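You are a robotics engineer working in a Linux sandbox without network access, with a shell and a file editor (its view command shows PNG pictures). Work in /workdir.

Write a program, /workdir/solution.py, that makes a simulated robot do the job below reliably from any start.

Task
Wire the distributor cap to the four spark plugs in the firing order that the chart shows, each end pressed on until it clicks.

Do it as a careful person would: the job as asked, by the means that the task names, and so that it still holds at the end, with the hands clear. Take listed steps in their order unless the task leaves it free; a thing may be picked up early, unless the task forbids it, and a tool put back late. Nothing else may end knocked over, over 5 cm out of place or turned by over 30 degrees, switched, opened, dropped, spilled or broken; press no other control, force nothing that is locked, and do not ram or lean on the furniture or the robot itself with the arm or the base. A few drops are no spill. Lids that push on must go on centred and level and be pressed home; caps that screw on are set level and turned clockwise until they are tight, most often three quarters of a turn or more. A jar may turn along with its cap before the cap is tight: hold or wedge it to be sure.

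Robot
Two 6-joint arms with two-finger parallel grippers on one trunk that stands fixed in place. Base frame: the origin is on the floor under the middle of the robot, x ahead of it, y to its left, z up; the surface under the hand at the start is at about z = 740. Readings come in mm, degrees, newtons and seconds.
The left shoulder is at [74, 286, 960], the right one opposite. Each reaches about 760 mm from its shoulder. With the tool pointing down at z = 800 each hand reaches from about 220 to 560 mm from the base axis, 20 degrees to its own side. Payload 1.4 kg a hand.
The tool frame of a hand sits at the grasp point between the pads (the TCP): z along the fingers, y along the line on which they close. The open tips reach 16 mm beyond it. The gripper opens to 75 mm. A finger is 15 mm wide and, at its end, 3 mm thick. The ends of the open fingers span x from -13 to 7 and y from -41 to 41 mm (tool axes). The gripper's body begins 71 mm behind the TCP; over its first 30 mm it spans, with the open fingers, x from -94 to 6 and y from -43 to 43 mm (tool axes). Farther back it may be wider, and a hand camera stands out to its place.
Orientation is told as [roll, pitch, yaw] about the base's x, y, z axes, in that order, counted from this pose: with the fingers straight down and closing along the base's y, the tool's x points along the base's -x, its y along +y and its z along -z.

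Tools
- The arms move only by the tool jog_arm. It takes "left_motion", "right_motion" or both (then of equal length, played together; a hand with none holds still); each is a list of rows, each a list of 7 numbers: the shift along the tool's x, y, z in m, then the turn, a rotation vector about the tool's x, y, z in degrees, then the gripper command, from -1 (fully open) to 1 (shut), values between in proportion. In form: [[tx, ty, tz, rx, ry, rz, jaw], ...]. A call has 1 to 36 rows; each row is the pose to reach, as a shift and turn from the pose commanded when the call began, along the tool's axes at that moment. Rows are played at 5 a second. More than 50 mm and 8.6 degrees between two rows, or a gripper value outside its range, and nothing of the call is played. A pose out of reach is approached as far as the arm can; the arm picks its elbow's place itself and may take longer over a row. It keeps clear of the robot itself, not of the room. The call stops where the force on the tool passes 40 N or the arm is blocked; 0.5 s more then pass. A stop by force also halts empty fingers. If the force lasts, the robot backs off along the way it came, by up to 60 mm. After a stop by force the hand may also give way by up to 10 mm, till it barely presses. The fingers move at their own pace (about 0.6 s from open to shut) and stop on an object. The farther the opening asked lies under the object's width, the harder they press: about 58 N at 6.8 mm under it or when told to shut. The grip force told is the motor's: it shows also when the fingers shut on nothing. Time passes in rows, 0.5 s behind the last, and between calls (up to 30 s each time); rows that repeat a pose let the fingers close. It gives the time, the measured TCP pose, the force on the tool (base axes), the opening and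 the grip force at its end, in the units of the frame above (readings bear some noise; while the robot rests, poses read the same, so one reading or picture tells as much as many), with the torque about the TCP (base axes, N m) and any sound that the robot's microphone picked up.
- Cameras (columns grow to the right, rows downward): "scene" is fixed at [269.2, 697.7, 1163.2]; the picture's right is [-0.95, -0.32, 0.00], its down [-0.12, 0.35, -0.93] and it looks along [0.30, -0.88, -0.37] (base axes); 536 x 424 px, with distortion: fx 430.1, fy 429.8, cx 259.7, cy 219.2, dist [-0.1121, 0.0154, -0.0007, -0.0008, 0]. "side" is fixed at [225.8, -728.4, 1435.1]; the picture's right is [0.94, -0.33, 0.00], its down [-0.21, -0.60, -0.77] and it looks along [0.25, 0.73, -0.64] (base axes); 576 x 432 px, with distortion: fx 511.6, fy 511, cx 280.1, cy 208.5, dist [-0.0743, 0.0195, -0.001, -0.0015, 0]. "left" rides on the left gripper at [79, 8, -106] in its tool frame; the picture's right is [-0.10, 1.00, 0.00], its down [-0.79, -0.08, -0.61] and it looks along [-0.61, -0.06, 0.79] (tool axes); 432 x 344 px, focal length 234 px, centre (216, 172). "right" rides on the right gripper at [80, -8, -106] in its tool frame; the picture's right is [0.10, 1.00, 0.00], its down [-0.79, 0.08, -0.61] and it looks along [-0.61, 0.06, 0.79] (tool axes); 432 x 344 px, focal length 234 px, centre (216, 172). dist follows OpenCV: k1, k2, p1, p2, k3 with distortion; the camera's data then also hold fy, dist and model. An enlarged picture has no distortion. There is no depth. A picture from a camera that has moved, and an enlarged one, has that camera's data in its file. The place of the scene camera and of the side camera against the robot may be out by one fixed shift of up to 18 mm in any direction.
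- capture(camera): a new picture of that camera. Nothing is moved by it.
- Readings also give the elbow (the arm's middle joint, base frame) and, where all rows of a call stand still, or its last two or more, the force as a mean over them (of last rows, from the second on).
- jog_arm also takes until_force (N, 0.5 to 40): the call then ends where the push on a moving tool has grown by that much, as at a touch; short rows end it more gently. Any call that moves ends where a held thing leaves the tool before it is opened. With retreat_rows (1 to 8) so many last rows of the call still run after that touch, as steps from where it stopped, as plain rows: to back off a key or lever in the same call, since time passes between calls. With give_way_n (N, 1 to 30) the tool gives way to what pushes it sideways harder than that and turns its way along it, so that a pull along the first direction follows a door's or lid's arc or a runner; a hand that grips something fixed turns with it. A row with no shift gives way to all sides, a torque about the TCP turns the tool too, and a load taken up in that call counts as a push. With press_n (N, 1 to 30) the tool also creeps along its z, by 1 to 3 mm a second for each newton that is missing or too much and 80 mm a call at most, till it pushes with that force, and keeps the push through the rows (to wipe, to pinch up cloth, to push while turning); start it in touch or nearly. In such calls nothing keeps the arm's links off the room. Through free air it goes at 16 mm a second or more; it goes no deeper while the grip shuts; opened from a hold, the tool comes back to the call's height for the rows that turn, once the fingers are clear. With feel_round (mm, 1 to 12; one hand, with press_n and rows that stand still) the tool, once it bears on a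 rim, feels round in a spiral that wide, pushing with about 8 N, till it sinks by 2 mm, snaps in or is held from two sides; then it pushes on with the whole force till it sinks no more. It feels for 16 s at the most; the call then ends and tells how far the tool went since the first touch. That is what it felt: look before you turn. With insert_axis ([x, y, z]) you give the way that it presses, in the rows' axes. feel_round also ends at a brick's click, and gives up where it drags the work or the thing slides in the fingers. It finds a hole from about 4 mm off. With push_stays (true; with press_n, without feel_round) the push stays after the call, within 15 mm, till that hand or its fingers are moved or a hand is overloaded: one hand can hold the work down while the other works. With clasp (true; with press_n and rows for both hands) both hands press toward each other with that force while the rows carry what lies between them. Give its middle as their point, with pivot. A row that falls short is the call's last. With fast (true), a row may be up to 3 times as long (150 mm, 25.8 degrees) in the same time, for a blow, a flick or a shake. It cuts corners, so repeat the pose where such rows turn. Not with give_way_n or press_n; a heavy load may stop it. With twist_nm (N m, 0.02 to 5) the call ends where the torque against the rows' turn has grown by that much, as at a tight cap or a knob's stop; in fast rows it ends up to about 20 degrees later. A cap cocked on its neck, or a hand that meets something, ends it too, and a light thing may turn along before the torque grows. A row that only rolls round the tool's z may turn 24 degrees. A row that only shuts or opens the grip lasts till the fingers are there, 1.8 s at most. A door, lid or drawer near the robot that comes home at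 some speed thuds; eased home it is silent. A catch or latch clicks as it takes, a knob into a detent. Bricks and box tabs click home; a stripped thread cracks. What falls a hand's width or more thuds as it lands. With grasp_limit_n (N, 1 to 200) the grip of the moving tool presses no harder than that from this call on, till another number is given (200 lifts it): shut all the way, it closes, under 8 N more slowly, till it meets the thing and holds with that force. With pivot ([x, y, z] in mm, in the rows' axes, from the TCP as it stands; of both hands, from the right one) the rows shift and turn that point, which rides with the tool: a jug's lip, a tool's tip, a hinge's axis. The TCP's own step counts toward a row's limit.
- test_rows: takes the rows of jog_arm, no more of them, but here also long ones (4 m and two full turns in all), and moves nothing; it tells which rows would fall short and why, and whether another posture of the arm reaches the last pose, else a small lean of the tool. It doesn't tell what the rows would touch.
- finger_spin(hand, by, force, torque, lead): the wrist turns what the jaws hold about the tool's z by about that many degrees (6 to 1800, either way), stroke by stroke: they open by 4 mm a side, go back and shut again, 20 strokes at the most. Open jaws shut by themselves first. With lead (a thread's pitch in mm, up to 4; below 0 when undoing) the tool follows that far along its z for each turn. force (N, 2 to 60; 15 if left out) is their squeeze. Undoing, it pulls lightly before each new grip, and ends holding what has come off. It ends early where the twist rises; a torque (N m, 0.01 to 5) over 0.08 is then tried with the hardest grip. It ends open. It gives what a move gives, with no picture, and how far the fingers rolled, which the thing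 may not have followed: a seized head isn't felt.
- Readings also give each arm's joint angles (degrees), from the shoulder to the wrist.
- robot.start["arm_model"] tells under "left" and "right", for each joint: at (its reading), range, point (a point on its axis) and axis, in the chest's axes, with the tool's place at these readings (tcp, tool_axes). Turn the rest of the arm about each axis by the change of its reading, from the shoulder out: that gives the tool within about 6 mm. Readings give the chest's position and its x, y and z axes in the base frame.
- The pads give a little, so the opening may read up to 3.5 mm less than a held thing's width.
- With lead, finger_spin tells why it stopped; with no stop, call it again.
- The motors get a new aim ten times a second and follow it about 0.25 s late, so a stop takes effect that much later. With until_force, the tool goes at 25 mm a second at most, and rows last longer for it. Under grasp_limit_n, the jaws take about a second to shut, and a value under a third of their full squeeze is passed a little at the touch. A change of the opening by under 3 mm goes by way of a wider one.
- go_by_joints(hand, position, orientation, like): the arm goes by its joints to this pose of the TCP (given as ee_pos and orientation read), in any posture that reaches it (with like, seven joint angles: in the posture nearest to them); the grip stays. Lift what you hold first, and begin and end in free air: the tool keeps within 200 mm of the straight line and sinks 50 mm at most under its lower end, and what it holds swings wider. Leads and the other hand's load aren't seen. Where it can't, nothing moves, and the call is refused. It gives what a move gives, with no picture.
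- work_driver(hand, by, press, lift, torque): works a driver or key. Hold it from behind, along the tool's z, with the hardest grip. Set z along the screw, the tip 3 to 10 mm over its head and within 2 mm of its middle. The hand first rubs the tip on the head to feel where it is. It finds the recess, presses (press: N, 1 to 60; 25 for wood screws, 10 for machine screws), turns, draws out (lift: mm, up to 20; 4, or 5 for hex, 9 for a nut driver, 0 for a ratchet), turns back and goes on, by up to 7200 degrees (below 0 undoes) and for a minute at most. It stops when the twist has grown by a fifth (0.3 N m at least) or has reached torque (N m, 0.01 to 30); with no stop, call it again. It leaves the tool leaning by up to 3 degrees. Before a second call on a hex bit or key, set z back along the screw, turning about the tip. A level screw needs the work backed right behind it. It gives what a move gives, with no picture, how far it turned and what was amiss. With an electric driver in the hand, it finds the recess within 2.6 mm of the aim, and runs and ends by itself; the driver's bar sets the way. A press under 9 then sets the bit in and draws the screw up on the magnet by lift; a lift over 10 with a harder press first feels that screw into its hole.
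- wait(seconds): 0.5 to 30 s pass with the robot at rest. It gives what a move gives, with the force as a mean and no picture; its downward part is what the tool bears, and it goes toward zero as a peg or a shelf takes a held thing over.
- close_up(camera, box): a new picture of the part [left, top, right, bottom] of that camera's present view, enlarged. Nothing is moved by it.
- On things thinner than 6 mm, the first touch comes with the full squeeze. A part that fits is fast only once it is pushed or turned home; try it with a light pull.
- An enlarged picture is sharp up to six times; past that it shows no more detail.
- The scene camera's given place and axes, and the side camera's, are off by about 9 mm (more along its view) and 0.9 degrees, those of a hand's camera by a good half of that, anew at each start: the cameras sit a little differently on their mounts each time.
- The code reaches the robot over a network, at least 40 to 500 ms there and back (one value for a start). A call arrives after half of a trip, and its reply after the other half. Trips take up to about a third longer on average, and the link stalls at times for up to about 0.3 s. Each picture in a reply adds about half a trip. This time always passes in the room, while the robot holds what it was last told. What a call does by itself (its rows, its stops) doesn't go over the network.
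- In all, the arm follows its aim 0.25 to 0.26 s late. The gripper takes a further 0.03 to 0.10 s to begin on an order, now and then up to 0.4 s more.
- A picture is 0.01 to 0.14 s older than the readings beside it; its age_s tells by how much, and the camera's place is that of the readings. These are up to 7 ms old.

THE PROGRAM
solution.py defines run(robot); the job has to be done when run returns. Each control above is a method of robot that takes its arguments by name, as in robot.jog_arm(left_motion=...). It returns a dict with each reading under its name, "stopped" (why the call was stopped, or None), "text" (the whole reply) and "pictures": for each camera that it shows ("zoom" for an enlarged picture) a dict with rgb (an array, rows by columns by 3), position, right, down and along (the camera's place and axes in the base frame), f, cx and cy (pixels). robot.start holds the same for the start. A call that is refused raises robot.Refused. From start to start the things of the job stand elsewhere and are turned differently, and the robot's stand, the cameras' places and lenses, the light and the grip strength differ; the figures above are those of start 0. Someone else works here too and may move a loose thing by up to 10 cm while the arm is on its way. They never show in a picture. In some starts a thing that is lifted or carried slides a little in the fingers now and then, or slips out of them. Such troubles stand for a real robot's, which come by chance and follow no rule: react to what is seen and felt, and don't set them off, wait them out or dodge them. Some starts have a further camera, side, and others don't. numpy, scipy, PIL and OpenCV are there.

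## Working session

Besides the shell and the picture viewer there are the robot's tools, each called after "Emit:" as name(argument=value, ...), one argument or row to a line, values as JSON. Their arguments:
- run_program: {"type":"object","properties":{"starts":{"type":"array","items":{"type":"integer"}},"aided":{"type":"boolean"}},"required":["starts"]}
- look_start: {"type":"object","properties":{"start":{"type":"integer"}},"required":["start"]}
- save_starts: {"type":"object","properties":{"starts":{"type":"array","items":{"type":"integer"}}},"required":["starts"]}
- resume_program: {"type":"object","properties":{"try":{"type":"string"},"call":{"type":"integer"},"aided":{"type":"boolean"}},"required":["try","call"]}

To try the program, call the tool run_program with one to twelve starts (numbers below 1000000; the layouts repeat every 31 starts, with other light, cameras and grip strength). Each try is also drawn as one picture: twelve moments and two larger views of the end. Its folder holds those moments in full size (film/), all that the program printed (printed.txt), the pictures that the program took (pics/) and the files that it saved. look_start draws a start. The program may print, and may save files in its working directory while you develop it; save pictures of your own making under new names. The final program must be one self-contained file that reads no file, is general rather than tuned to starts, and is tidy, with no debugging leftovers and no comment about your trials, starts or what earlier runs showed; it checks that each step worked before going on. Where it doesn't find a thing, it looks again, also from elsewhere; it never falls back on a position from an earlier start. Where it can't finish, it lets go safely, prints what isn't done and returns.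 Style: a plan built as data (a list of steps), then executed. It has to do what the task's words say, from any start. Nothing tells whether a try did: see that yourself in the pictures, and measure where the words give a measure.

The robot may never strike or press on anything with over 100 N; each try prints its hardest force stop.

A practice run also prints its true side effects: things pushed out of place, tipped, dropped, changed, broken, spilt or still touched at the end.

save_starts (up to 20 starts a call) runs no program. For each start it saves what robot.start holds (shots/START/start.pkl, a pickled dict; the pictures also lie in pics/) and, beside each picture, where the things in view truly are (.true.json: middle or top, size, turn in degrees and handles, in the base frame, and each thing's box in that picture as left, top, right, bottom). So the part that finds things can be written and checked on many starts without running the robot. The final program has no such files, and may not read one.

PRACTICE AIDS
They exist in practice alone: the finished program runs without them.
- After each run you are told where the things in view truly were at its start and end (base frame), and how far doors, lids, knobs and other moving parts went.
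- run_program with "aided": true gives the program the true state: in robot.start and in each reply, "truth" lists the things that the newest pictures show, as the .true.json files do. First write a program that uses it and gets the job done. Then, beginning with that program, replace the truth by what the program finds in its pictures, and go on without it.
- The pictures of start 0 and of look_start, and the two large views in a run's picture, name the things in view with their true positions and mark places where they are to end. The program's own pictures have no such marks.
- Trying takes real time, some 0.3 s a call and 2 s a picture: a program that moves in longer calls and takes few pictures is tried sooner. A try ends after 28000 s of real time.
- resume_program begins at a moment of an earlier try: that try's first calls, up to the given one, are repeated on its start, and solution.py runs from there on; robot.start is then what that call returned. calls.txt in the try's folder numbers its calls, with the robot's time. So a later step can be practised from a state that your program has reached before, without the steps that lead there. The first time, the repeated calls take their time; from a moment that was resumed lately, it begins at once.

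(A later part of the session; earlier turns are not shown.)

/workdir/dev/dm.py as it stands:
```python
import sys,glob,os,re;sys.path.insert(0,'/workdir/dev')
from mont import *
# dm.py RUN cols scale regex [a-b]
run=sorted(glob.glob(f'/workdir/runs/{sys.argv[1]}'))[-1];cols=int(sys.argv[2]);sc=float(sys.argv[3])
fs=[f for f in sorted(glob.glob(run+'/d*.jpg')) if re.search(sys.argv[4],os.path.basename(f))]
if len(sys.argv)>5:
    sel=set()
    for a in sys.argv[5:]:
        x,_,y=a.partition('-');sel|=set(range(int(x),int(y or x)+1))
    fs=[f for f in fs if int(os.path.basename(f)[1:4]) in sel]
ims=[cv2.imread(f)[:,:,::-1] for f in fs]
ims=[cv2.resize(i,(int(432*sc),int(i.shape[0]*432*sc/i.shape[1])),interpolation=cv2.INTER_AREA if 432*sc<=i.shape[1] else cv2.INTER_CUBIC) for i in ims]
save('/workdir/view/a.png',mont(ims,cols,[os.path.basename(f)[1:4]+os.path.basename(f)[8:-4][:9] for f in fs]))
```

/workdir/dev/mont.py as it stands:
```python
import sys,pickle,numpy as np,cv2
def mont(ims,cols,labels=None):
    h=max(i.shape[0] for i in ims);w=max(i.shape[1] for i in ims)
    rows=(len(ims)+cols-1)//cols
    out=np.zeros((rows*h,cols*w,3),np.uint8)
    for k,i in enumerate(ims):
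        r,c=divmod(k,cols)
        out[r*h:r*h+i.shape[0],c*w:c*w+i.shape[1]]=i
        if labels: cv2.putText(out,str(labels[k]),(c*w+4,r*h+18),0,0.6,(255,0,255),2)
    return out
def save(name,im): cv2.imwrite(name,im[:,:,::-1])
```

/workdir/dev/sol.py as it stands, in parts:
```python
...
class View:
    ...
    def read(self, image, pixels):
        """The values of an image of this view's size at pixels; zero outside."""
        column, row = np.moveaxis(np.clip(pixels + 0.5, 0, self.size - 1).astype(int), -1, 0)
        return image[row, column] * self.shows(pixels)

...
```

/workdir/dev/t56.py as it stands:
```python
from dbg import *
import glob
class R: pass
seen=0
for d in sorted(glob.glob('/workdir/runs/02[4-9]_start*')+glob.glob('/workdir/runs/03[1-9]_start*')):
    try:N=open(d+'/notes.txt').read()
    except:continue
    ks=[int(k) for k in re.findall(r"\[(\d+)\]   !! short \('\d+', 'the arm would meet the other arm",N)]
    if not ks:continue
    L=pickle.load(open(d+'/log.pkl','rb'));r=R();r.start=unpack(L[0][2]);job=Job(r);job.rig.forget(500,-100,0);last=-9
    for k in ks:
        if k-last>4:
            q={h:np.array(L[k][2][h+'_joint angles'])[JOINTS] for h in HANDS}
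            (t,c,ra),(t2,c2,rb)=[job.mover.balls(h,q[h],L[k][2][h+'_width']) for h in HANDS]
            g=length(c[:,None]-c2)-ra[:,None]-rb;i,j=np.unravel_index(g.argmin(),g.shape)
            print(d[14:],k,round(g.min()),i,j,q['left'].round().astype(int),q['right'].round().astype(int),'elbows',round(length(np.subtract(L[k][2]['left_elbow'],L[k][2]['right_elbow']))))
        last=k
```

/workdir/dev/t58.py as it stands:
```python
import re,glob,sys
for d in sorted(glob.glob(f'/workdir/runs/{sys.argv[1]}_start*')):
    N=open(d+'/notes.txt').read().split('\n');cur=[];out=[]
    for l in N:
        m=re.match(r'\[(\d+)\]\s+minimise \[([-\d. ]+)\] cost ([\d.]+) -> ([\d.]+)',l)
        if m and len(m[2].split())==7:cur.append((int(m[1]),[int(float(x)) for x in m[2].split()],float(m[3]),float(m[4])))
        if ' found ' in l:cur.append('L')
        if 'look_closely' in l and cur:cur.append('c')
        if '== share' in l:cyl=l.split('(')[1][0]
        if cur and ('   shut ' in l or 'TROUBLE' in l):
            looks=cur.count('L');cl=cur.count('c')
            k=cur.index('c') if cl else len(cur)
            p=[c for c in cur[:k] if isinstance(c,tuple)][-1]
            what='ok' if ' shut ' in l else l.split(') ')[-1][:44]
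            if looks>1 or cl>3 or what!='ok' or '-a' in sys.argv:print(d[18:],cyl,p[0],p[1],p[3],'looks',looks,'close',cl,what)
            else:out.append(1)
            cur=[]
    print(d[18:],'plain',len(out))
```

```bash
cd /workdir/dev; grep -n "sight\|TROUBLE\|held \|!!\|rough\| board" ../runs/035_start210/notes.txt | cut -c1-210 | head -75
```

```text
2:[2]   rough [565. -65. -16.] 1.04
3:[3]   sight left Fingers True 0.93 [-7.4  2.7  4.1  0.4 -0.   0.1]
4:[4]   sight right Fingers True 0.96 [ 2.2 -2.5  0.4 -0.1  0.   0.5]
5:[7]   sight right Shape True 0.8 [-97.7  12.2  11.4   1.6  14.7 -10.9]
6:[9]   sight right Shape True 0.65 [ 6.7 -3.1 -2.5  1.7  1.   0.6]
7:[11]   sight right Shape True 0.74 [ 4.5  1.6 -9.3  0.3  2.   2.9]
8:[14]   sight left Shape True 0.8 [ -7.8  -9.3 -26.2   5.6   6.   -4. ]
9:[16]   sight left Shape True 0.66 [ 3.2 -3.5  0.4 -0.   0.2 -0.1]
10:[18]   sight left Shape True 0.82 [ 0.  -1.2 -1.3  0.2  0.3  0.5]
11:[19]   board [567.1 -80.8 742.   -2. ]
71:[75]   sight right Shape True 0.75 [ 0.4  7.9 -0.7 -1.1  0.6 -0.6]
73:[75]   held [-3.7 -0.1  1.1] slant 71 tip [ 3.4 -1.3 16.6] true ([532.0, -85.0, 912.0], 1) bearing 68
75:[77]   sight left Shape True 0.67 [-0.3 -1.9 -1.4  0.3  0.4  0.5]
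77:[77]   held [ 2.1 -0.1  0.6] slant 71 tip [ 3.9 -2.1 32.5] true ([419.0, 11.0, 877.0], 2) bearing -26
79:[80]   sight right Shape True 0.66 [ 0.6  2.4 -2.2 -0.4  0.2  0.1]
81:[80]   held [-3.7 -0.2  1.2] slant 71 tip [ 3.1 -1.   6.3] true ([531.0, -86.0, 901.0], 1) bearing 68
85:[84]   sight left Shape True 0.65 [-1.7 -1.7 -0.1 -0.1  0.1 -0.1]
87:[84]   held [ 2.6 -0.  -0. ] slant 71 tip [-0.7  2.6  4.6] true ([417.0, 16.0, 849.0], 2) bearing -26
94:[86]   !! None | heard snap | w 16.7 15.6
96:[88]   !! stopped in row 7 (right hand): the arm was blocked; the commanded pose is now the measured one | heard None | w 16.7 15.6
102:[90]   !! stopped in row 7 (left hand): the arm was blocked; the commanded pose is now the measured one | heard snap | w 16.7 15.6
104:[92]   !! stopped in row 8 (left hand): the arm was blocked; the commanded pose is now the measured one | heard None | w 16.7 15.6
146:[132]   sight left Shape True 0.57 [-0.3 -0.5 -0.6  0.3 -0.1  0.3]
148:[132]   held [ 3.6 -0.2  0.4] slant 76 tip [-1.7  5.4 25.8] true ([528.0, -89.0, 883.0], 4) bearing -72
150:[134]   sight right Shape True 0.62 [ 1.1 -0.1 -2.6 -0.6  0.2 -0. ]
153:[134]   held [-3.1 -0.3  6.6] slant 66 tip [ 2.7  1.4 31.3] true ([421.0, -88.0, 875.0], 7) bearing 20
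155:[139]   sight left Shape True 0.5 [-0.5 -0.3 -1.7  0.3 -0.   0.3]
157:[139]   held [ 3.4 -0.2  0.7] slant 76 tip [ 3.3  0.4 10.4] true ([530.0, -45.0, 905.0], 1) bearing -72
160:[144]   sight left Shape True 0.32 [-0.1  0.1 -1.8  0.2 -0.   0.2]
162:[144]   held [ 3.7 -0.1  0.3] slant 76 tip [ 2.2 -1.9  4.4] true ([528.0, -45.0, 899.0], 0) bearing -72
165:[149]   sight left Shape True 0.34 [-0.   0.4 -1.7  0.1 -0.   0.3]
167:[149]   held [ 3.6 -0.1  0.3] slant 76 tip [ 2.  -2.3  5.6] true ([528.0, -44.0, 901.0], 1) bearing -72
170:[154]   sight left Shape True 0.32 [ 2.   0.3 -2.   0.  -0.4 -0.1]
172:[154]   held [ 3.6 -0.1  0.4] slant 76 tip [ 0.4 -1.   7.1] true ([528.0, -41.0, 902.0], 1) bearing -72
175:[158]   sight left Shape True 0.3 [-0.6 -0.5 -0.   0.  -0.1  0.1]
177:[158]   held [ 3.5 -0.1  0.5] slant 76 tip [-1.3 -0.8  6.3] true ([527.0, -39.0, 901.0], 1) bearing -72
180:[163]   sight left Shape True 0.29 [-0.4  0.   1.  -0.1 -0.  -0.1]
182:[163]   held [ 3.3 -0.1  0.8] slant 76 tip [2.7 1.4 6.3] true ([531.0, -42.0, 901.0], 1) bearing -72
185:[168]   sight left Shape False 0.18 [ -8.4 -17.4 -14.7   2.5   0.9  -2. ]
187:[168]   held [ 3.6 -0.1  0.4] slant 76 tip [-4.8  0.1  6.7] true ([526.0, -38.0, 902.0], 0) bearing -72
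190:[169] TROUBLE enter (3, 'black') the black end did not go home on its post
218:[196]   sight left Shape True 0.41 [ -8.6 -17.  -17.5   2.3   1.   -2.3]
220:[196]   held [ 5.4  0.  -2.1] slant 74 tip [ 8.3  7.6 54.9] true ([529.0, -89.0, 883.0], 4) bearing -72
222:[198]   sight right Shape True 0.62 [-4.  -0.6 -0.9 -0.4  0.3 -0.1]
225:[198]   held [-3.9  0.1  8.2] slant 66 tip [ 7.8  3.7 30.6] true ([422.0, -86.0, 875.0], 3) bearing 20
227:[203]   sight left Shape False 0.25 [ 0.2 -1.9  0.8  0.1 -0.1 -0.1]
229:[203]   held [ 5.4 -0.  -2.1] slant 75 tip [ 6.   5.4 27. ] true ([528.0, -37.0, 895.0], 1) bearing -72
231:[204]   !! stopped in row 4 (left hand): the arm was blocked; the commanded pose is now the measured one | heard None | w 15.0 16.7
232:[204] TROUBLE enter (3, 'black') stopped in row 4 (left hand): the arm was blocked; the commanded pose is now the measured one
240:[216]   sight left Shape True 0.42 [ 8.  16.7 18.7 -2.8 -1.1  2.4]
242:[216]   held [ 6.2  0.  -2.4] slant 73 tip [-12.   -4.1  -4.2] true ([523.0, -32.0, 891.0], 4) bearing -72
244:[218]   sight right Shape True 0.62 [ 3.2  0.1 -0.3 -0.1  0.   0. ]
247:[218]   held [-3.9 -0.1  8.3] slant 66 tip [ 7.1  0.1 29.4] true ([422.0, -89.0, 874.0], 2) bearing 20
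249:[223]   sight left Shape True 0.35 [ 1.   0.3  2.4 -0.3 -0.   0.3]
251:[223]   held [ 6.2  0.  -2.4] slant 73 tip [-9.1 -2.7 -5.8] true ([525.0, -33.0, 890.0], 4) bearing -72
252:[223] TROUBLE enter (3, 'black') the black end is not seen between the fingers
277:[251]   sight left Shape True 0.7 [-0.1  0.5 -0.8  0.3 -0.  -0.2]
279:[251]   held [ 4.  -0.2  1.7] slant 76 tip [-1.4  4.4 22.7] true ([528.0, -89.0, 883.0], 4) bearing -72
281:[253]   sight right Shape True 0.62 [-1.6 -0.2 -0.1 -0.  -0.1 -0.1]
284:[253]   held [-3.9 -0.2  8.2] slant 66 tip [ 2.9  2.4 30. ] true ([417.0, -88.0, 874.0], 2) bearing 20
286:[258]   sight left Shape True 0.28 [ 0.2  0.  -0.6  0.1  0.1  0.2]
288:[258]   held [ 4.4 -0.   1.1] slant 76 tip [ 1.1 -1.8  6.8] true ([527.0, -43.0, 902.0], 1) bearing -72
292:[262]   sight right Shape True 0.59 [-0.2 -0.8  1.3  0.   0.   0.2]
295:[262]   held [-3.8 -0.2  8. ] slant 66 tip [0.4 0.8 7.3] true ([416.0, -91.0, 852.0], 3) bearing 20
302:[264]   !! stopped in row 7 (left hand): the arm was blocked; the commanded pose is now the measured one | heard snap | w 15.5 16.7
304:[266]   !! stopped in row 8 (left hand): the arm was blocked; the commanded pose is now the measured one | heard None | w 15.5 16.7
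310:[268]   !! stopped in row 6 (right hand): the arm was blocked; the commanded pose is now the measured one | heard snap | w 15.5 16.7
312:[270]   !! stopped in row 8 (right hand): the arm was blocked; the commanded pose is now the measured one | heard None | w 15.5 16.7
352:[311]   sight left Shape False 0.19 [ 1.1 -0.5  0.2 -0.1  0.4 -0.1]
353:[311]   held [-1.5  0.   9.3] slant 62 tip [-0.   0.6 27.8] true ([573.0, -43.0, 923.0], 0) bearing -60
354:[311] TROUBLE line_up (4, 'black') the board was not recognised from close by
355:[311] == recover (Trouble('the board was not recognised from close by'),) t 472.3
360:[321]   sight left Shape False 0.14 [ 2.  -3.4 -0.2  0.3  0.  -0.2]
361:[321]   held [-1.5  0.   9.3] slant 62 tip [-0.2  0.7 24.4] true ([574.0, -43.0, 920.0], 1) bearing -60
362:[321] TROUBLE line_up (4, 'black') the board was not recognised from close by
```

```bash
cd /workdir/dev; python3 dm.py 035_start210 5 0.75 "board" 132 139 144 154 163 168 196 251 258 311 321 331; sed -n 146,192p ../runs/035_start210/notes.txt | grep "tip \[" | grep -v held | cut -c1-100; ls ../runs/035_start210/ | grep -c jpg
```

```text
[139]   tip [ 3.3  0.4 10.4]
[140]   tip [ 2.3 -3.7 -0.8]
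[144]   tip [ 2.2 -1.9  4.4]
[145]   tip [-0.7 -5.  -1.1]
[149]   tip [ 2.  -2.3  5.6]
[150]   tip [ 1.8 -2.  -1.3]
[154]   tip [ 0.4 -1.   7.1]
[155]   tip [-4.2 -3.3 -0.7]
[158]   tip [-1.3 -0.8  6.3]
[159]   tip [-2.6 -2.3 -0.2]
[163]   tip [2.7 1.4 6.3]
[164]   tip [ 5.3  1.  -0.8]
[168]   tip [-4.8  0.1  6.7]
[169]   tip [-7.  -1.7 -1.1]
209
```

View /workdir/view/a.png

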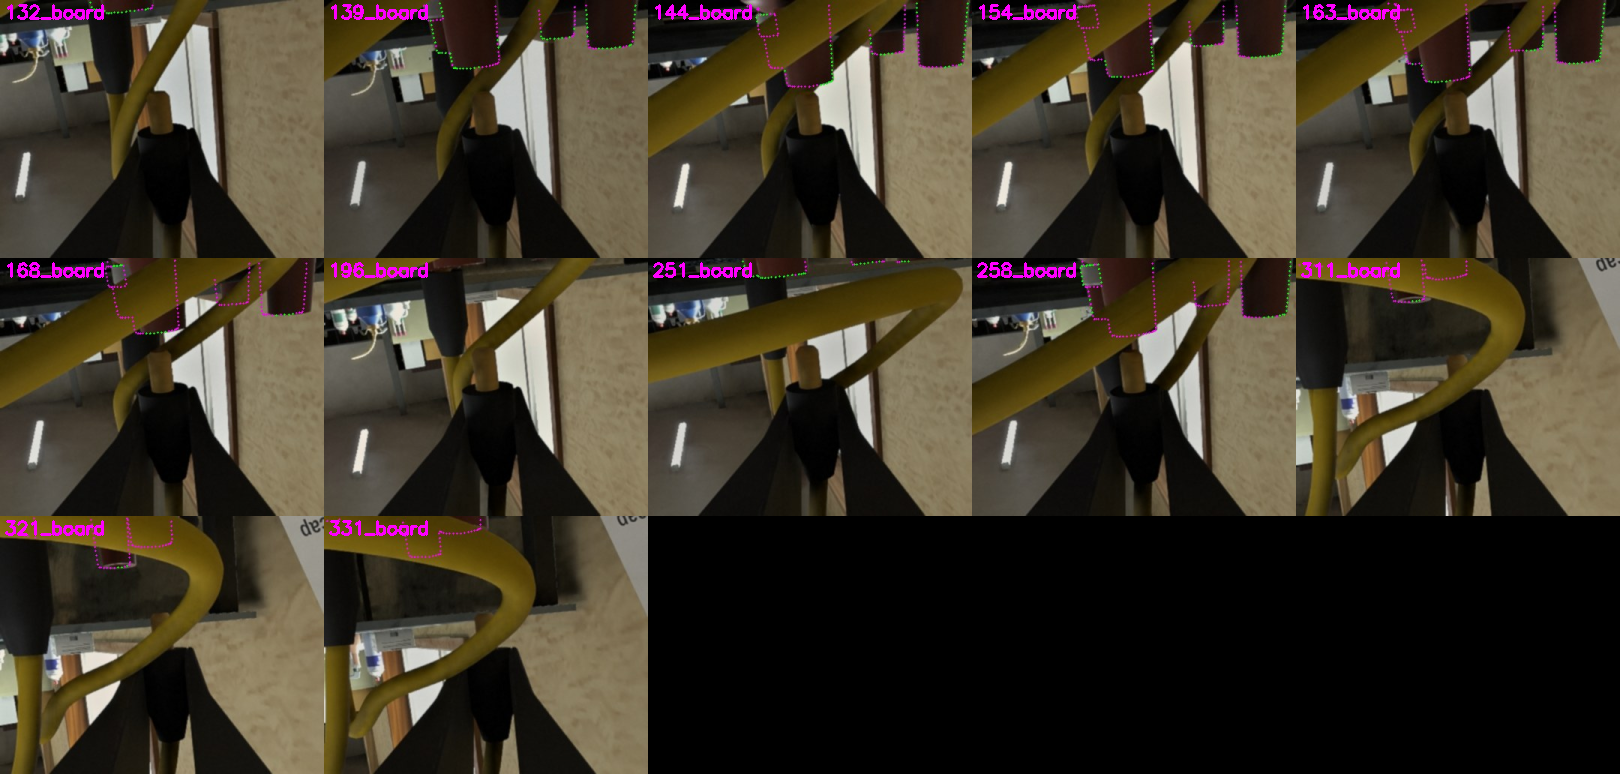

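```bash
cd /workdir/dev; cat src/b_vision.py
```

```text
# ---------------------------------------------------------------- pictures and shapes

def likeness(rgb, colour):
    """How well each pixel matches a named colour, from 0 to 1."""
    r, g, b = (rgb[..., k] + 3 for k in range(3))
    top, low = np.maximum(np.maximum(r, g), b), np.minimum(np.minimum(r, g), b)
    purity, hue = (top - low) / top, (g - b) / np.maximum(r - b, 1)
    if colour == "red":
        return ramp(r / g, 1.35, 1.7) * ramp(hue, 0.3, 0.2) * ramp(r, 14, 24)
    if colour == "orange":
        return ramp(r / g, 1.4, 1.7) * ramp(hue, 0.12, 0.2) * ramp(purity, 0.65, 0.77) * ramp(r, 25, 40)
    if colour == "orange dimmed":
        return np.maximum(likeness(rgb, "orange"), 0.5 * ramp(r / g, 1.55, 1.8) * ramp(r, 12, 20))
    if colour == "orange shaded":
        return np.maximum(likeness(rgb, "orange dimmed"), ramp(top, 60, 40))
    if colour == "yellow":
        return ramp(r / g, 1.55, 1.4) * ramp(g / b, 2.0, 2.7) * ramp(r, 12, 22)
    if colour == "blue":
        return ramp(b / r, 1.3, 1.8) * ramp(b, 18, 30)
    if colour == "white":
        return ramp(purity, 0.28, 0.16) * ramp(top, 60, 90)
    if colour == "black":
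        return ramp(top, 85, 60) * ramp(top - low, 26, 14)
    if colour == "grey":
        return ramp(top, 130, 95) * ramp(purity, 0.4, 0.25)
    if colour == "brass":
        return ramp(r / b, 1.3, 1.7)
    return np.ones_like(r)


def white_balance(rgb):
    """Gains that give the table, which fills much of the picture, its known colour."""
    r, g, b = (rgb[..., k] + 1.0 for k in range(3))
    table = (r > 60) & (r / g > 0.93) & (r / g < 1.3) & (g / b > 1.15) & (g / b < 1.6)
    return np.array([128, 117, 88]) / np.median(rgb[table], 0) if table.mean() > 0.05 else np.ones(3)


class View:
    """A picture with its lens; `pose` takes camera axes to the world."""

    def __init__(self, picture, pose=None, balance=1.0):
        rgb = cv2.GaussianBlur(picture["rgb"].astype(np.float32) * np.float32(balance), (0, 0), 0.7)
        self.glare = cv2.GaussianBlur(ramp(np.float32(picture["rgb"].min(2)), 205, 225), (0, 0), min(picture["f"] / 30, 20))
        self.rgb = np.maximum(rgb - 40 * self.glare[..., None], 0)
        self.size = np.array(self.rgb.shape[1::-1])
        self.focal = np.array([picture["f"], picture.get("fy", picture["f"])])
        self.centre = np.array([picture["cx"], picture["cy"]]) - 0.5
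        self.dist = np.array(picture.get("dist", np.zeros(5)), float)
        told = frame(squared_up([picture[k] for k in ("right", "down", "along")]), picture["position"])
        self.pose = told if pose is None else pose

    def project(self, points):
        local = (points - self.pose[:3, 3]) @ self.pose[:3, :3]
        flat = local[..., :2] / np.maximum(local[..., 2:], 1e-3)
        r2 = np.minimum((flat ** 2).sum(-1, keepdims=True), 2)
        return flat * (1 + self.dist[0] * r2 + self.dist[1] * r2 ** 2) * self.focal + self.centre

    def rays(self, pixels):
        flat = seen = (np.asarray(pixels, float) - self.centre) / self.focal
        for _ in range(4 if self.dist.any() else 0):
            r2 = (flat ** 2).sum(-1, keepdims=True)
            flat = seen / (1 + self.dist[0] * r2 + self.dist[1] * r2 ** 2)
        return np.concatenate([flat, np.ones_like(flat[..., :1])], -1) @ self.pose[:3, :3].T

    def shows(self, pixels, margin=0):
        return ((pixels >= margin) & (pixels <= self.size - 1 - margin)).all(-1)

    def colours(self, pixels):
        table = np.clip(pixels, -9, 9999).astype(np.float32).reshape(-1, pixels.shape[-2], 2)
        found = cv2.remap(self.rgb, table, None, cv2.INTER_LINEAR, borderMode=cv2.BORDER_REPLICATE)
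        return found.reshape(pixels.shape[:-1] + (3,))

    def read(self, image, pixels):
        """The values of an image of this view's size at pixels; zero outside."""
        column, row = np.moveaxis(np.clip(pixels + 0.5, 0, self.size - 1).astype(int), -1, 0)
        return image[row, column] * self.shows(pixels)

    def edge_profile(self, pixels, normals, colours, reach):
        """Along each normal, pixel by pixel, how much it looks like the border of that colour."""
        steps = np.arange(-reach - 4, reach + 5)
        line = pixels[:, None] + steps[:, None] * normals[:, None]
        rgb = self.colours(line)
        tone = rgb ** 0.75
        slope = np.linalg.norm(tone[:, 2:] - tone[:, :-2], axis=-1)
        match = np.zeros(rgb.shape[:2])
        for colour in set(colours):
            match[colours == colour] = likeness(rgb[colours == colour], colour)
        inner = np.max([match[:, 2:-6], match[:, 1:-7], match[:, :-8]], 0)
        outer = np.minimum(match[:, 6:-2], match[:, 7:-1])
        cable = likeness(rgb, "yellow")
        cable[np.isin(colours, ("brass", "yellow", "orange dimmed"))] = 0
        clear = 1 - np.maximum(cable[:, 2:-6], cable[:, 6:-2])
        before, here, after = slope[:, 2:-4], slope[:, 3:-3], slope[:, 4:-2]
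        peak = (here >= before) & (here > after) & self.shows(line[:, 4:-4], 2)
        score = peak * ramp(here, 0.7, 2.5) * (here / (here + 3)) * inner * (1 - 0.6 * outer) * clear
        exact = steps[4:-4] + 0.5 * (after - before) / np.maximum(2 * here - before - after, 1e-3)
        return score, exact


class Shape:
    """A rigid body made of upright cone sections and boxes, each of one colour.

    A piece whose colour begins with a dash hides what is behind it, but its own outline is not used.
    """

    def __init__(self, turned, boxes=()):
        cones = [(colour, (x, y, z0, z1, r0, r1)) for colour, (x, y), profile in turned
                 for (z0, r0), (z1, r1) in zip(profile, profile[1:]) if z1 > z0]
        self.cones = np.array([c for _, c in cones], float).reshape(-1, 6)
        self.boxes = np.array([b for _, *b in boxes], float).reshape(-1, 2, 3)
        names = [c for c, _ in cones] + [b[0] for b in boxes] + ["-none"]
        self.colours = np.array([name.lstrip("-") for name in names])
        self.outlined = self.colours == names
        self.paints = np.array([colour.split()[0] for colour in self.colours])

    def hit(self, eye, rays):
        """Index of the piece that each ray meets first, or -1."""
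        x, y, z0, z1, r0, r1 = self.cones.T
        dx, dy, dz = (rays[:, k:k + 1] + 1e-9 for k in range(3))
        ox, oy, taper = eye[0] - x, eye[1] - y, (r1 - r0) / (z1 - z0)
        radius = r0 + taper * (eye[2] - z0)
        a = dx ** 2 + dy ** 2 - (taper * dz) ** 2
        b = ox * dx + oy * dy - radius * taper * dz
        root = b ** 2 - a * (ox ** 2 + oy ** 2 - radius ** 2)
        t = (-b - np.sqrt(np.maximum(root, 0))) / a
        z = eye[2] + t * dz
        depth = np.where((root > 0) & (t > 0) & (z > z0) & (z < z1), t, np.inf)
        for level, r in ((z0, r0), (z1, r1)):
            t = (level - eye[2]) / dz
            depth = np.minimum(depth, np.where((t > 0) & (np.hypot(ox + t * dx, oy + t * dy) < r), t, np.inf))
        t = (self.boxes - eye) / (rays[:, None, None] + 1e-9)
        enter, leave = t.min(2).max(-1), t.max(2).min(-1)
        depth = np.c_[depth, np.where((enter < leave) & (enter > 0), enter, np.inf)]
        return np.where(np.isfinite(depth.min(1)), depth.argmin(1), -1)

    def curves(self, eye, gap):
        """Points, tangents and pieces of all curves that may show as an outline from `eye`."""
        found = []

        def line(piece, a, b):
            count = int(np.linalg.norm(b - a) / (gap * np.linalg.norm((a + b) / 2 - eye)) + 0.5)
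            along = (np.arange(count)[:, None] + 0.5) / max(count, 1)
            found.append((a + along * (b - a), np.tile(unit(b - a), (count, 1)), np.full(count, piece)))

        for piece, (x, y, z0, z1, r0, r1) in enumerate(self.cones):
            for z, r in ((z0, r0), (z1, r1)):
                count = int(2 * np.pi * r / (gap * np.linalg.norm(eye - (x, y, z)))) + 1
                angle = np.arange(count) * 2 * np.pi / count
                cos, sin, zero = np.cos(angle), np.sin(angle), np.zeros(count)
                found.append((np.c_[x + r * cos, y + r * sin, z + zero], np.c_[-sin, cos, zero], np.full(count, piece)))
            graze = (r0 + (r1 - r0) * (eye[2] - z0) / (z1 - z0)) / np.hypot(eye[0] - x, eye[1] - y)
            for side in (-1, 1) if abs(graze) < 1 else ():
                angle = np.arctan2(eye[1] - y, eye[0] - x) + side * np.arccos(graze)
                out = np.array([np.cos(angle), np.sin(angle), 0])
                line(piece, (x, y, z0) + r0 * out, (x, y, z1) + r1 * out)
        for piece, box in enumerate(self.boxes, len(self.cones)):
            for corner in np.ndindex(2, 2, 2):
                for axis in np.flatnonzero(np.array(corner) == 0):
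                    line(piece, box[corner, (0, 1, 2)], box[corner + (np.arange(3) == axis), (0, 1, 2)])
        return [np.concatenate(part) for part in zip(*found)]

    def outline(self, view, pose, spacing=5):
        """Visible outline points in the shape's frame, their outward picture normals and colours."""
        back = inverse(pose)
        eye = place(back, view.pose[:3, 3])
        points, tangents, pieces = self.curves(eye, spacing / view.focal[0])
        pixels = view.project(place(pose, points))
        along = view.project(place(pose, points + 0.2 * tangents)) - pixels
        scale = 0.2 * view.focal[0] / np.linalg.norm(points - eye, axis=1)
        keep = view.shows(pixels, 3) & (np.linalg.norm(along, axis=1) > 0.3 * scale)
        keep &= self.outlined[pieces]
        points, pieces, pixels = points[keep], pieces[keep], pixels[keep]
        normals = unit(along[keep]) @ np.array([[0, 1], [-1, 0]])
        one, other = (self.hit(eye, view.rays(pixels + s * normals) @ back[:3, :3].T) for s in (-0.3, 0.3))
        inward = (one == pieces) & (self.paints[other] != self.paints[pieces])
        outward = (other == pieces) & (self.paints[one] != self.paints[pieces])
        on_cable = self.colours[np.where(inward, other, one)] == "yellow"
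        normals[inward == on_cable] *= -1
        keep = inward | outward
        return points[keep], normals[keep], np.where(on_cable, "yellow", self.colours[pieces])[keep]


def match_edges(view, world, normals, colours, reach):
    """For outline points, the offset in pixels to the likeliest edge and how much it counts."""
    score, exact = view.edge_profile(view.project(world), normals, colours, reach)
    best = (score * np.exp(-0.5 * (exact / (0.8 * reach)) ** 2)).argmax(1)
    rows = np.arange(len(best))
    return exact[rows, best], ramp(score[rows, best], 0.05, 0.4)


def fit(shape, moved, views, scatter, reaches, step=np.zeros(6)):
    """Fits a shape's outline to views. `moved(step)` is its pose, `scatter` the prior covariance of the step.

    Returns the step, its covariance and the share of the outline that lies on edges.
    """
    prior = np.linalg.inv(scatter)
    for reach in reaches:
        terms = []
        for view in views:
            points, normals, colours = shape.outline(view, moved(step))
            if len(points):
                world = place(moved(step), points)
                offset, weight = match_edges(view, world, normals, colours, reach)
                terms.append((view, points, normals, (view.project(world) * normals).sum(1) + offset, weight))
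        if not terms:
            return step, scatter, 0.0
        found = np.concatenate([t[4] for t in terms])

        def misses(by):
            at = moved(by)
            return np.concatenate([(v.project(place(at, p)) * n).sum(1) - goal for v, p, n, goal, _ in terms])

        for width in (0.5, 0.35, 0.25, 0.2):
            miss = misses(step)
            slopes = np.array([(misses(step + 0.01 * e) - miss) / 0.01 for e in np.eye(6)]).T
            noise = max(0.6, width * reach)
            weight = found / (1 + (miss / noise) ** 2) ** 2 / (2 * noise) ** 2
            certainty = slopes.T @ (slopes * weight[:, None]) + prior
            step = step - np.linalg.solve(certainty, slopes.T @ (weight * miss) + prior @ step)
    return step, np.linalg.inv(certainty), (found * (np.abs(misses(step)) < 1.2)).mean()


def search(shape, moved, view, scatter, blurs):
    """Rough placing of a shape: random steps, narrowed to those whose outline parts the colours best."""
    chance = np.random.default_rng(0)
    mean, spread, prior = np.zeros(6), 1.7 * scatter, np.linalg.inv(scatter)
    likes = {colour: likeness(view.rgb, colour) for colour in set(shape.colours) - {"other", "metal", "none"}}
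    for blur in blurs:
        trials = chance.multivariate_normal(mean, spread, 800)
        points, normals, colours = shape.outline(view, moved(mean), 7)
        pixels = view.project(place(moved(mean), points))
        slopes = np.array([view.project(place(moved(mean + 0.1 * e), points)) - pixels for e in np.eye(6)]) / 0.1
        at = pixels + np.tensordot(trials - mean, slopes, 1)
        score, count = np.zeros(len(trials)), 1
        for colour in likes.keys() & set(colours):
            own, soft = colours == colour, cv2.GaussianBlur(likes[colour], (0, 0), 0.6 * blur)
            inner, outer = (cv2.remap(soft, (at[:, own] + s * normals[own]).astype(np.float32), None,
                                      cv2.INTER_LINEAR, borderMode=cv2.BORDER_REPLICATE) for s in (-blur, blur))
            score, count = score + (inner - outer).sum(1), count + own.sum()
        best = trials[np.argsort(0.002 * (trials @ prior * trials).sum(1) - score / count)[:40]]
        mean, spread = best.mean(0), 1.5 * np.cov(best.T) + 0.0004 * scatter
    return mean


def stepping(pose, pivot):
    """The poses that `pose` takes when steps are made in the axes of `pivot`."""
    rest = inverse(pivot) @ pose
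    return lambda step: pivot @ nudge(step) @ rest
```

```bash
cd /workdir/dev; export OMP_NUM_THREADS=1; for s in 198 208 239; do echo $s; grep -n -B3 -A3 "TROUBLE carry" ../runs/035_start$s/notes.txt | grep -v "== pick\|== recover\|== share\|^--" | cut -c1-200; done; sed -i 's/03\[1-9\]/03[3-9]/; s/02\[4-9\]/02[x]/' t56.py; python3 t56.py; python3 t58.py 035
```

```text
198
288-[176] == carry (3,) t 421.7
289-[176]   minimise [-10. -11.  -3.   4.  -4.   2.  10.  -3.  15.   6.  -2.   1.] cost 57.12 -> 0.17 1.7s
290-[177]   !! short ('4', 'the arm would meet the other arm', '3.0') {'left_motion': 33, 'right_motion': 33}
291:[177] TROUBLE carry (3,) the arm would meet the other arm
293-[177]   minimise [-2. -5. -8. -2.  0. -0. -2. -0. -0. -2.  2. -5.] cost 0.9 -> 0.11 0.3s
294-[179]   make_room [1.1, 5.9, 3.9, 0.6, 1.4, 3.2] -> [1.3, 6.1, 4.7, 1.1, 3.3, 1.2]
298-[180] == carry (3,) t 429.5
299-[180]   minimise [-7. -6. -5. -1.  1. -1. 13. -3.  2. -4.  1. -5.] cost 34.21 -> 0.09 1.5s
300-[181]   !! short ('2', 'the arm would meet the other arm', '8.0') {'left_motion': 29, 'right_motion': 29}
301:[181] TROUBLE carry (3,) the arm would meet the other arm
303-[181]   minimise [ 0. -2. -1. -0. -1.  0. -2.  2.  1. -1. -0. -1.] cost 0.2 -> 0.03 0.4s
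304-[183]   make_room [1.3, 5.5, 4.9, 3.1, 2.4, 2.3] -> [1.4, 5.5, 5.0, 2.7, 2.9, 1.7]
308-[184] == carry (3,) t 436.6
309-[184]   minimise [-6. -6. -2. -5.  2. -0.  8. -2.  3.  4.  1.  1.] cost 24.19 -> 0.08 1.6s
310-[185]   !! short ('3', 'the arm would meet the other arm', '7.0') {'left_motion': 26, 'right_motion': 26}
311:[185] TROUBLE carry (3,) the arm would meet the other arm
313-[185]   minimise [-1. -1. -2. -0. -0.  0. -1.  2. -0. -1.  0. -3.] cost 0.21 -> 0.03 0.4s
314-[187]   make_room [1.8, 5.2, 5.3, 3.6, 2.4, 2.5] -> [1.9, 5.6, 5.3, 3.5, 3.1, 1.7]
318-[188] == carry (3,) t 444.2
319-[188]   minimise [-1. -1. -4.  1.  2. -0.  7. -2. -2. -2. -1. -2.] cost 8.46 -> 0.03 1.6s
320-[189]   !! short ('2', 'the arm would meet the other arm', '16.0') {'left_motion': 23, 'right_motion': 23}
321:[189] TROUBLE carry (3,) the arm would meet the other arm
323-[189]   minimise [-2. -2. -1. -0. -0.  1. -1.  1.  0. -1.  0. -1.] cost 0.16 -> 0.01 0.3s
324-[191]   make_room [2.1, 5.4, 5.6, 3.6, 2.5, 2.2] -> [2.2, 6.3, 5.6, 3.4, 3.4, 1.6]
208
447-[295] == carry (2,) t 702.4
448-[295]   minimise [ 25. -13. -15.  -8.  -7.   4.  18. -18. -20.  -0.  11.   5.] cost 79.35 -> 0.67 1.8s
449-[296]   !! short ('10', 'the arm would meet the other arm', '14.0') {'right_motion': 34, 'left_motion': 34}
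450:[296] TROUBLE carry (2,) the arm would meet the other arm
452-[296]   minimise [-5. -3. -2.  0.  4.  0.  2. -2.  1. -2. -0. -4.] cost 0.26 -> 0.07 0.4s
453-[298]   make_room [2.4, 6.0, 2.4, 1.0, 2.4, 1.4] -> [2.5, 6.8, 2.4, 1.5, 3.0, 1.4]
239
243-[180] == carry (3,) t 430.6
244-[180]   minimise [-3. -3. -4.  0.  3.  3. 11. -7.  4.  1. -1.  7.] cost 32.73 -> 0.07 1.8s
245-[181]   !! short ('9', 'the arm would meet the other arm', '8.0') {'left_motion': 27, 'right_motion': 27}
246:[181] TROUBLE carry (3,) the arm would meet the other arm
248-[181]   minimise [-3. -1. -3. -1.  1.  1. -2.  2.  1.  0.  0. -2.] cost 0.4 -> 0.04 0.4s
249-[183]   make_room [2.7, 2.2, 1.9, 2.3, 1.8, 3.3] -> [2.9, 2.7, 2.7, 2.1, 3.1, 1.7]
033_start167 205 30 4 24 [-3 11 93 76 45 -1] [ 56  43  84  11  88 -13] elbows 443
035_start198 177 39 10 29 [  37    7  119   77  130 -103] [ 62  67  82 -40  47 -50] elbows 381
035_start208 296 57 14 27 [ 68 -10  87  63 104 -64] [ 54  22 126 -56  26 -52] elbows 535
035_start210 690 53 31 26 [ 57  21 101  55 129  85] [ 32  13  86  77  86 -25] elbows 461
035_start239 181 47 22 27 [ 53  -6 101  61  99 -83] [ 64  17 141 -52  65 -42] elbows 522
start184 4 162 [-202, 119, 300, 57, 40, -117, 73] 0.22 looks 2 close 3 ok
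start184 4 182 [-212, 257, 223, 53, -152, 254, 65] 0.47 looks 2 close 3 ok
start184 plain 3
start185 1 64 [-193, -2, 292, 51, 43, -88, 66] 0.06 looks 3 close 4 ok
start185 4 186 [-206, 104, 316, 52, 54, -78, 75] 0.2 looks 2 close 3 ok
start185 4 202 [-193, 279, 279, 52, -48, 64, 71] 0.52 looks 1 close 4 ok
start185 plain 3
start198 3 109 [-214, 126, 299, 68, 43, -106, 75] 0.71 looks 2 close 3 ok
start198 3 125 [-260, 203, 239, 53, -115, 218, 59] 5.08 looks 1 close 0 there is no room to take the hanging end
start198 3 137 [-229, 382, 259, 78, -118, 200, 39] 33.53 looks 2 close 0 there is no room to take the hanging end
start198 3 157 [-226, 158, 282, 46, -167, 258, 71] 5.24 looks 4 close 0 there is no room to take the hanging end
start198 3 169 [-249, 316, 219, 101, -168, 288, 65] 1.71 looks 2 close 3 ok
start198 plain 3
start208 3 115 [-219, -44, 290, 65, 99, -185, 62] 24.51 looks 5 close 0 there is no room to take the hanging end
start208 3 127 [-213, -84, 309, 64, 82, -150, 69] 0.91 looks 2 close 4 ok
start208 3 149 [-213, 186, 244, 60, -152, 246, 59] 11.92 looks 2 close 0 there is no room to take the hanging end
start208 3 165 [-241, 162, 292, 75, -173, 279, 68] 0.56 looks 3 close 3 ok
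start208 2 287 [-237, 144, 212, 56, -159, 265, 71] 0.64 looks 2 close 3 ok
start208 plain 2
start210 1 62 [-179, 25, 291, 51, 44, -38, 68] 0.33 looks 2 close 3 ok
start210 4 298 [-200, 280, 249, 50, -50, 89, 66] 0.05 looks 1 close 4 ok
start210 4 657 [-197, 69, 289, 50, 40, -91, 74] 0.08 looks 0 close 0 the hanging black end was not seen
start210 4 682 [-238, -58, 249, 68, 57, -32, 73] 0.59 looks 4 close 1 the arm would meet the robot's body
start210 plain 5
start211 1 45 [-197, 277, 328, 56, -76, 137, 73] 0.39 looks 2 close 3 ok
start211 1 69 [-176, 21, 283, 52, 15, -40, 71] 0.67 looks 3 close 3 ok
start211 4 193 [-198, 116, 283, 49, 35, -104, 73] 0.16 looks 2 close 3 ok
start211 2 258 [-238, 216, 211, 54, -152, 256, 66] 0.86 looks 3 close 3 ok
start211 plain 1
start214 4 177 [-202, 234, 341, 36, -82, 169, 70] 0.84 looks 2 close 3 ok
start214 2 239 [-204, 459, 219, 48, -82, 147, 74] 0.31 looks 2 close 3 ok
start214 plain 3
start239 3 99 [-183, -207, 315, 49, 58, -114, 73] 0.33 looks 0 close 0 the hanging black end was not seen
start239 3 114 [-244, 98, 255, 77, -7, -70, 74] 0.51 looks 1 close 2 the black end is not seen well from close by
start239 3 121 [-216, -61, 283, 46, 47, -105, 72] 0.24 looks 0 close 0 the hanging black end was not seen
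start239 3 141 [-136, -165, 407, 68, 84, -132, 74] 0.94 looks 2 close 3 ok
start239 3 157 [-216, 131, 235, 58, -141, 250, 55] 5.41 looks 1 close 0 there is no room to take the hanging end
start239 3 173 [-255, 166, 309, 101, -177, 281, 63] 1.04 looks 3 close 3 ok
start239 plain 3
```

```bash
cd /workdir/dev; cat > t64.py <<'E'
import re,glob,numpy as np
R=[]
for d in sorted(glob.glob('/workdir/runs/02[3-9]_start*')+glob.glob('/workdir/runs/03[3-9]_start*')):
    try:N=open(d+'/notes.txt').read()
    except:continue
    for m in re.finditer(r'\[(\d+)\]\s+sight (\w+) Shape (\w+) ([\d.]+) \[([-\d. ]+)\]',N):
        s=np.array(m[5].split(),float);R.append((d[14:],int(m[1]),m[3]=='True',float(m[4]),np.linalg.norm(s[:3])))
A=np.array([r[1:] for r in R],float)
for name,sel in(('first',A[:,0]<22),('later',A[:,0]>=22)):
    print(name,sel.sum(),'support pct',np.percentile(A[sel,2],[0,1,5,50]).round(2),'jump pct',np.percentile(A[sel,3],[50,95,99,100]).round(1))
for r in R:
    if r[4]>10 and (r[3]<0.55 or r[1]>=22) and not(r[0].endswith('210') and r[1]>330):print(r[0],r[1],r[2],r[3],round(r[4]))
print('low later:',sorted({r[0] for r in R if r[1]>=22 and r[3]<0.4}))
E
python3 t64.py | head -60
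```

```text
first 477 support pct [0.37 0.42 0.54 0.74] jump pct [ 3.4 28.9 45.1 99.1]
later 1770 support pct [0.09 0.16 0.31 0.58] jump pct [ 1.4  4.3 12.4 41.1]
023_start28 7 True 0.47 11
023_start29 7 True 0.45 30
023_start6 14 True 0.4 19
024_start30 14 True 0.47 11
024_start44 7 True 0.46 30
024_start47 7 True 0.52 53
024_start48 7 True 0.48 25
024_start53 7 True 0.42 29
024_start53 14 True 0.5 14
024_start54 7 True 0.52 22
035_start210 168 False 0.18 24
035_start210 196 True 0.41 26
035_start210 216 True 0.42 26
low later: ['023_start6', '024_start30', '024_start47', '024_start53', '025_start43', '025_start58', '028_start102', '028_start99', '029_start128', '033_start178', '033_start183', '035_start210', '035_start211', '035_start239']
```

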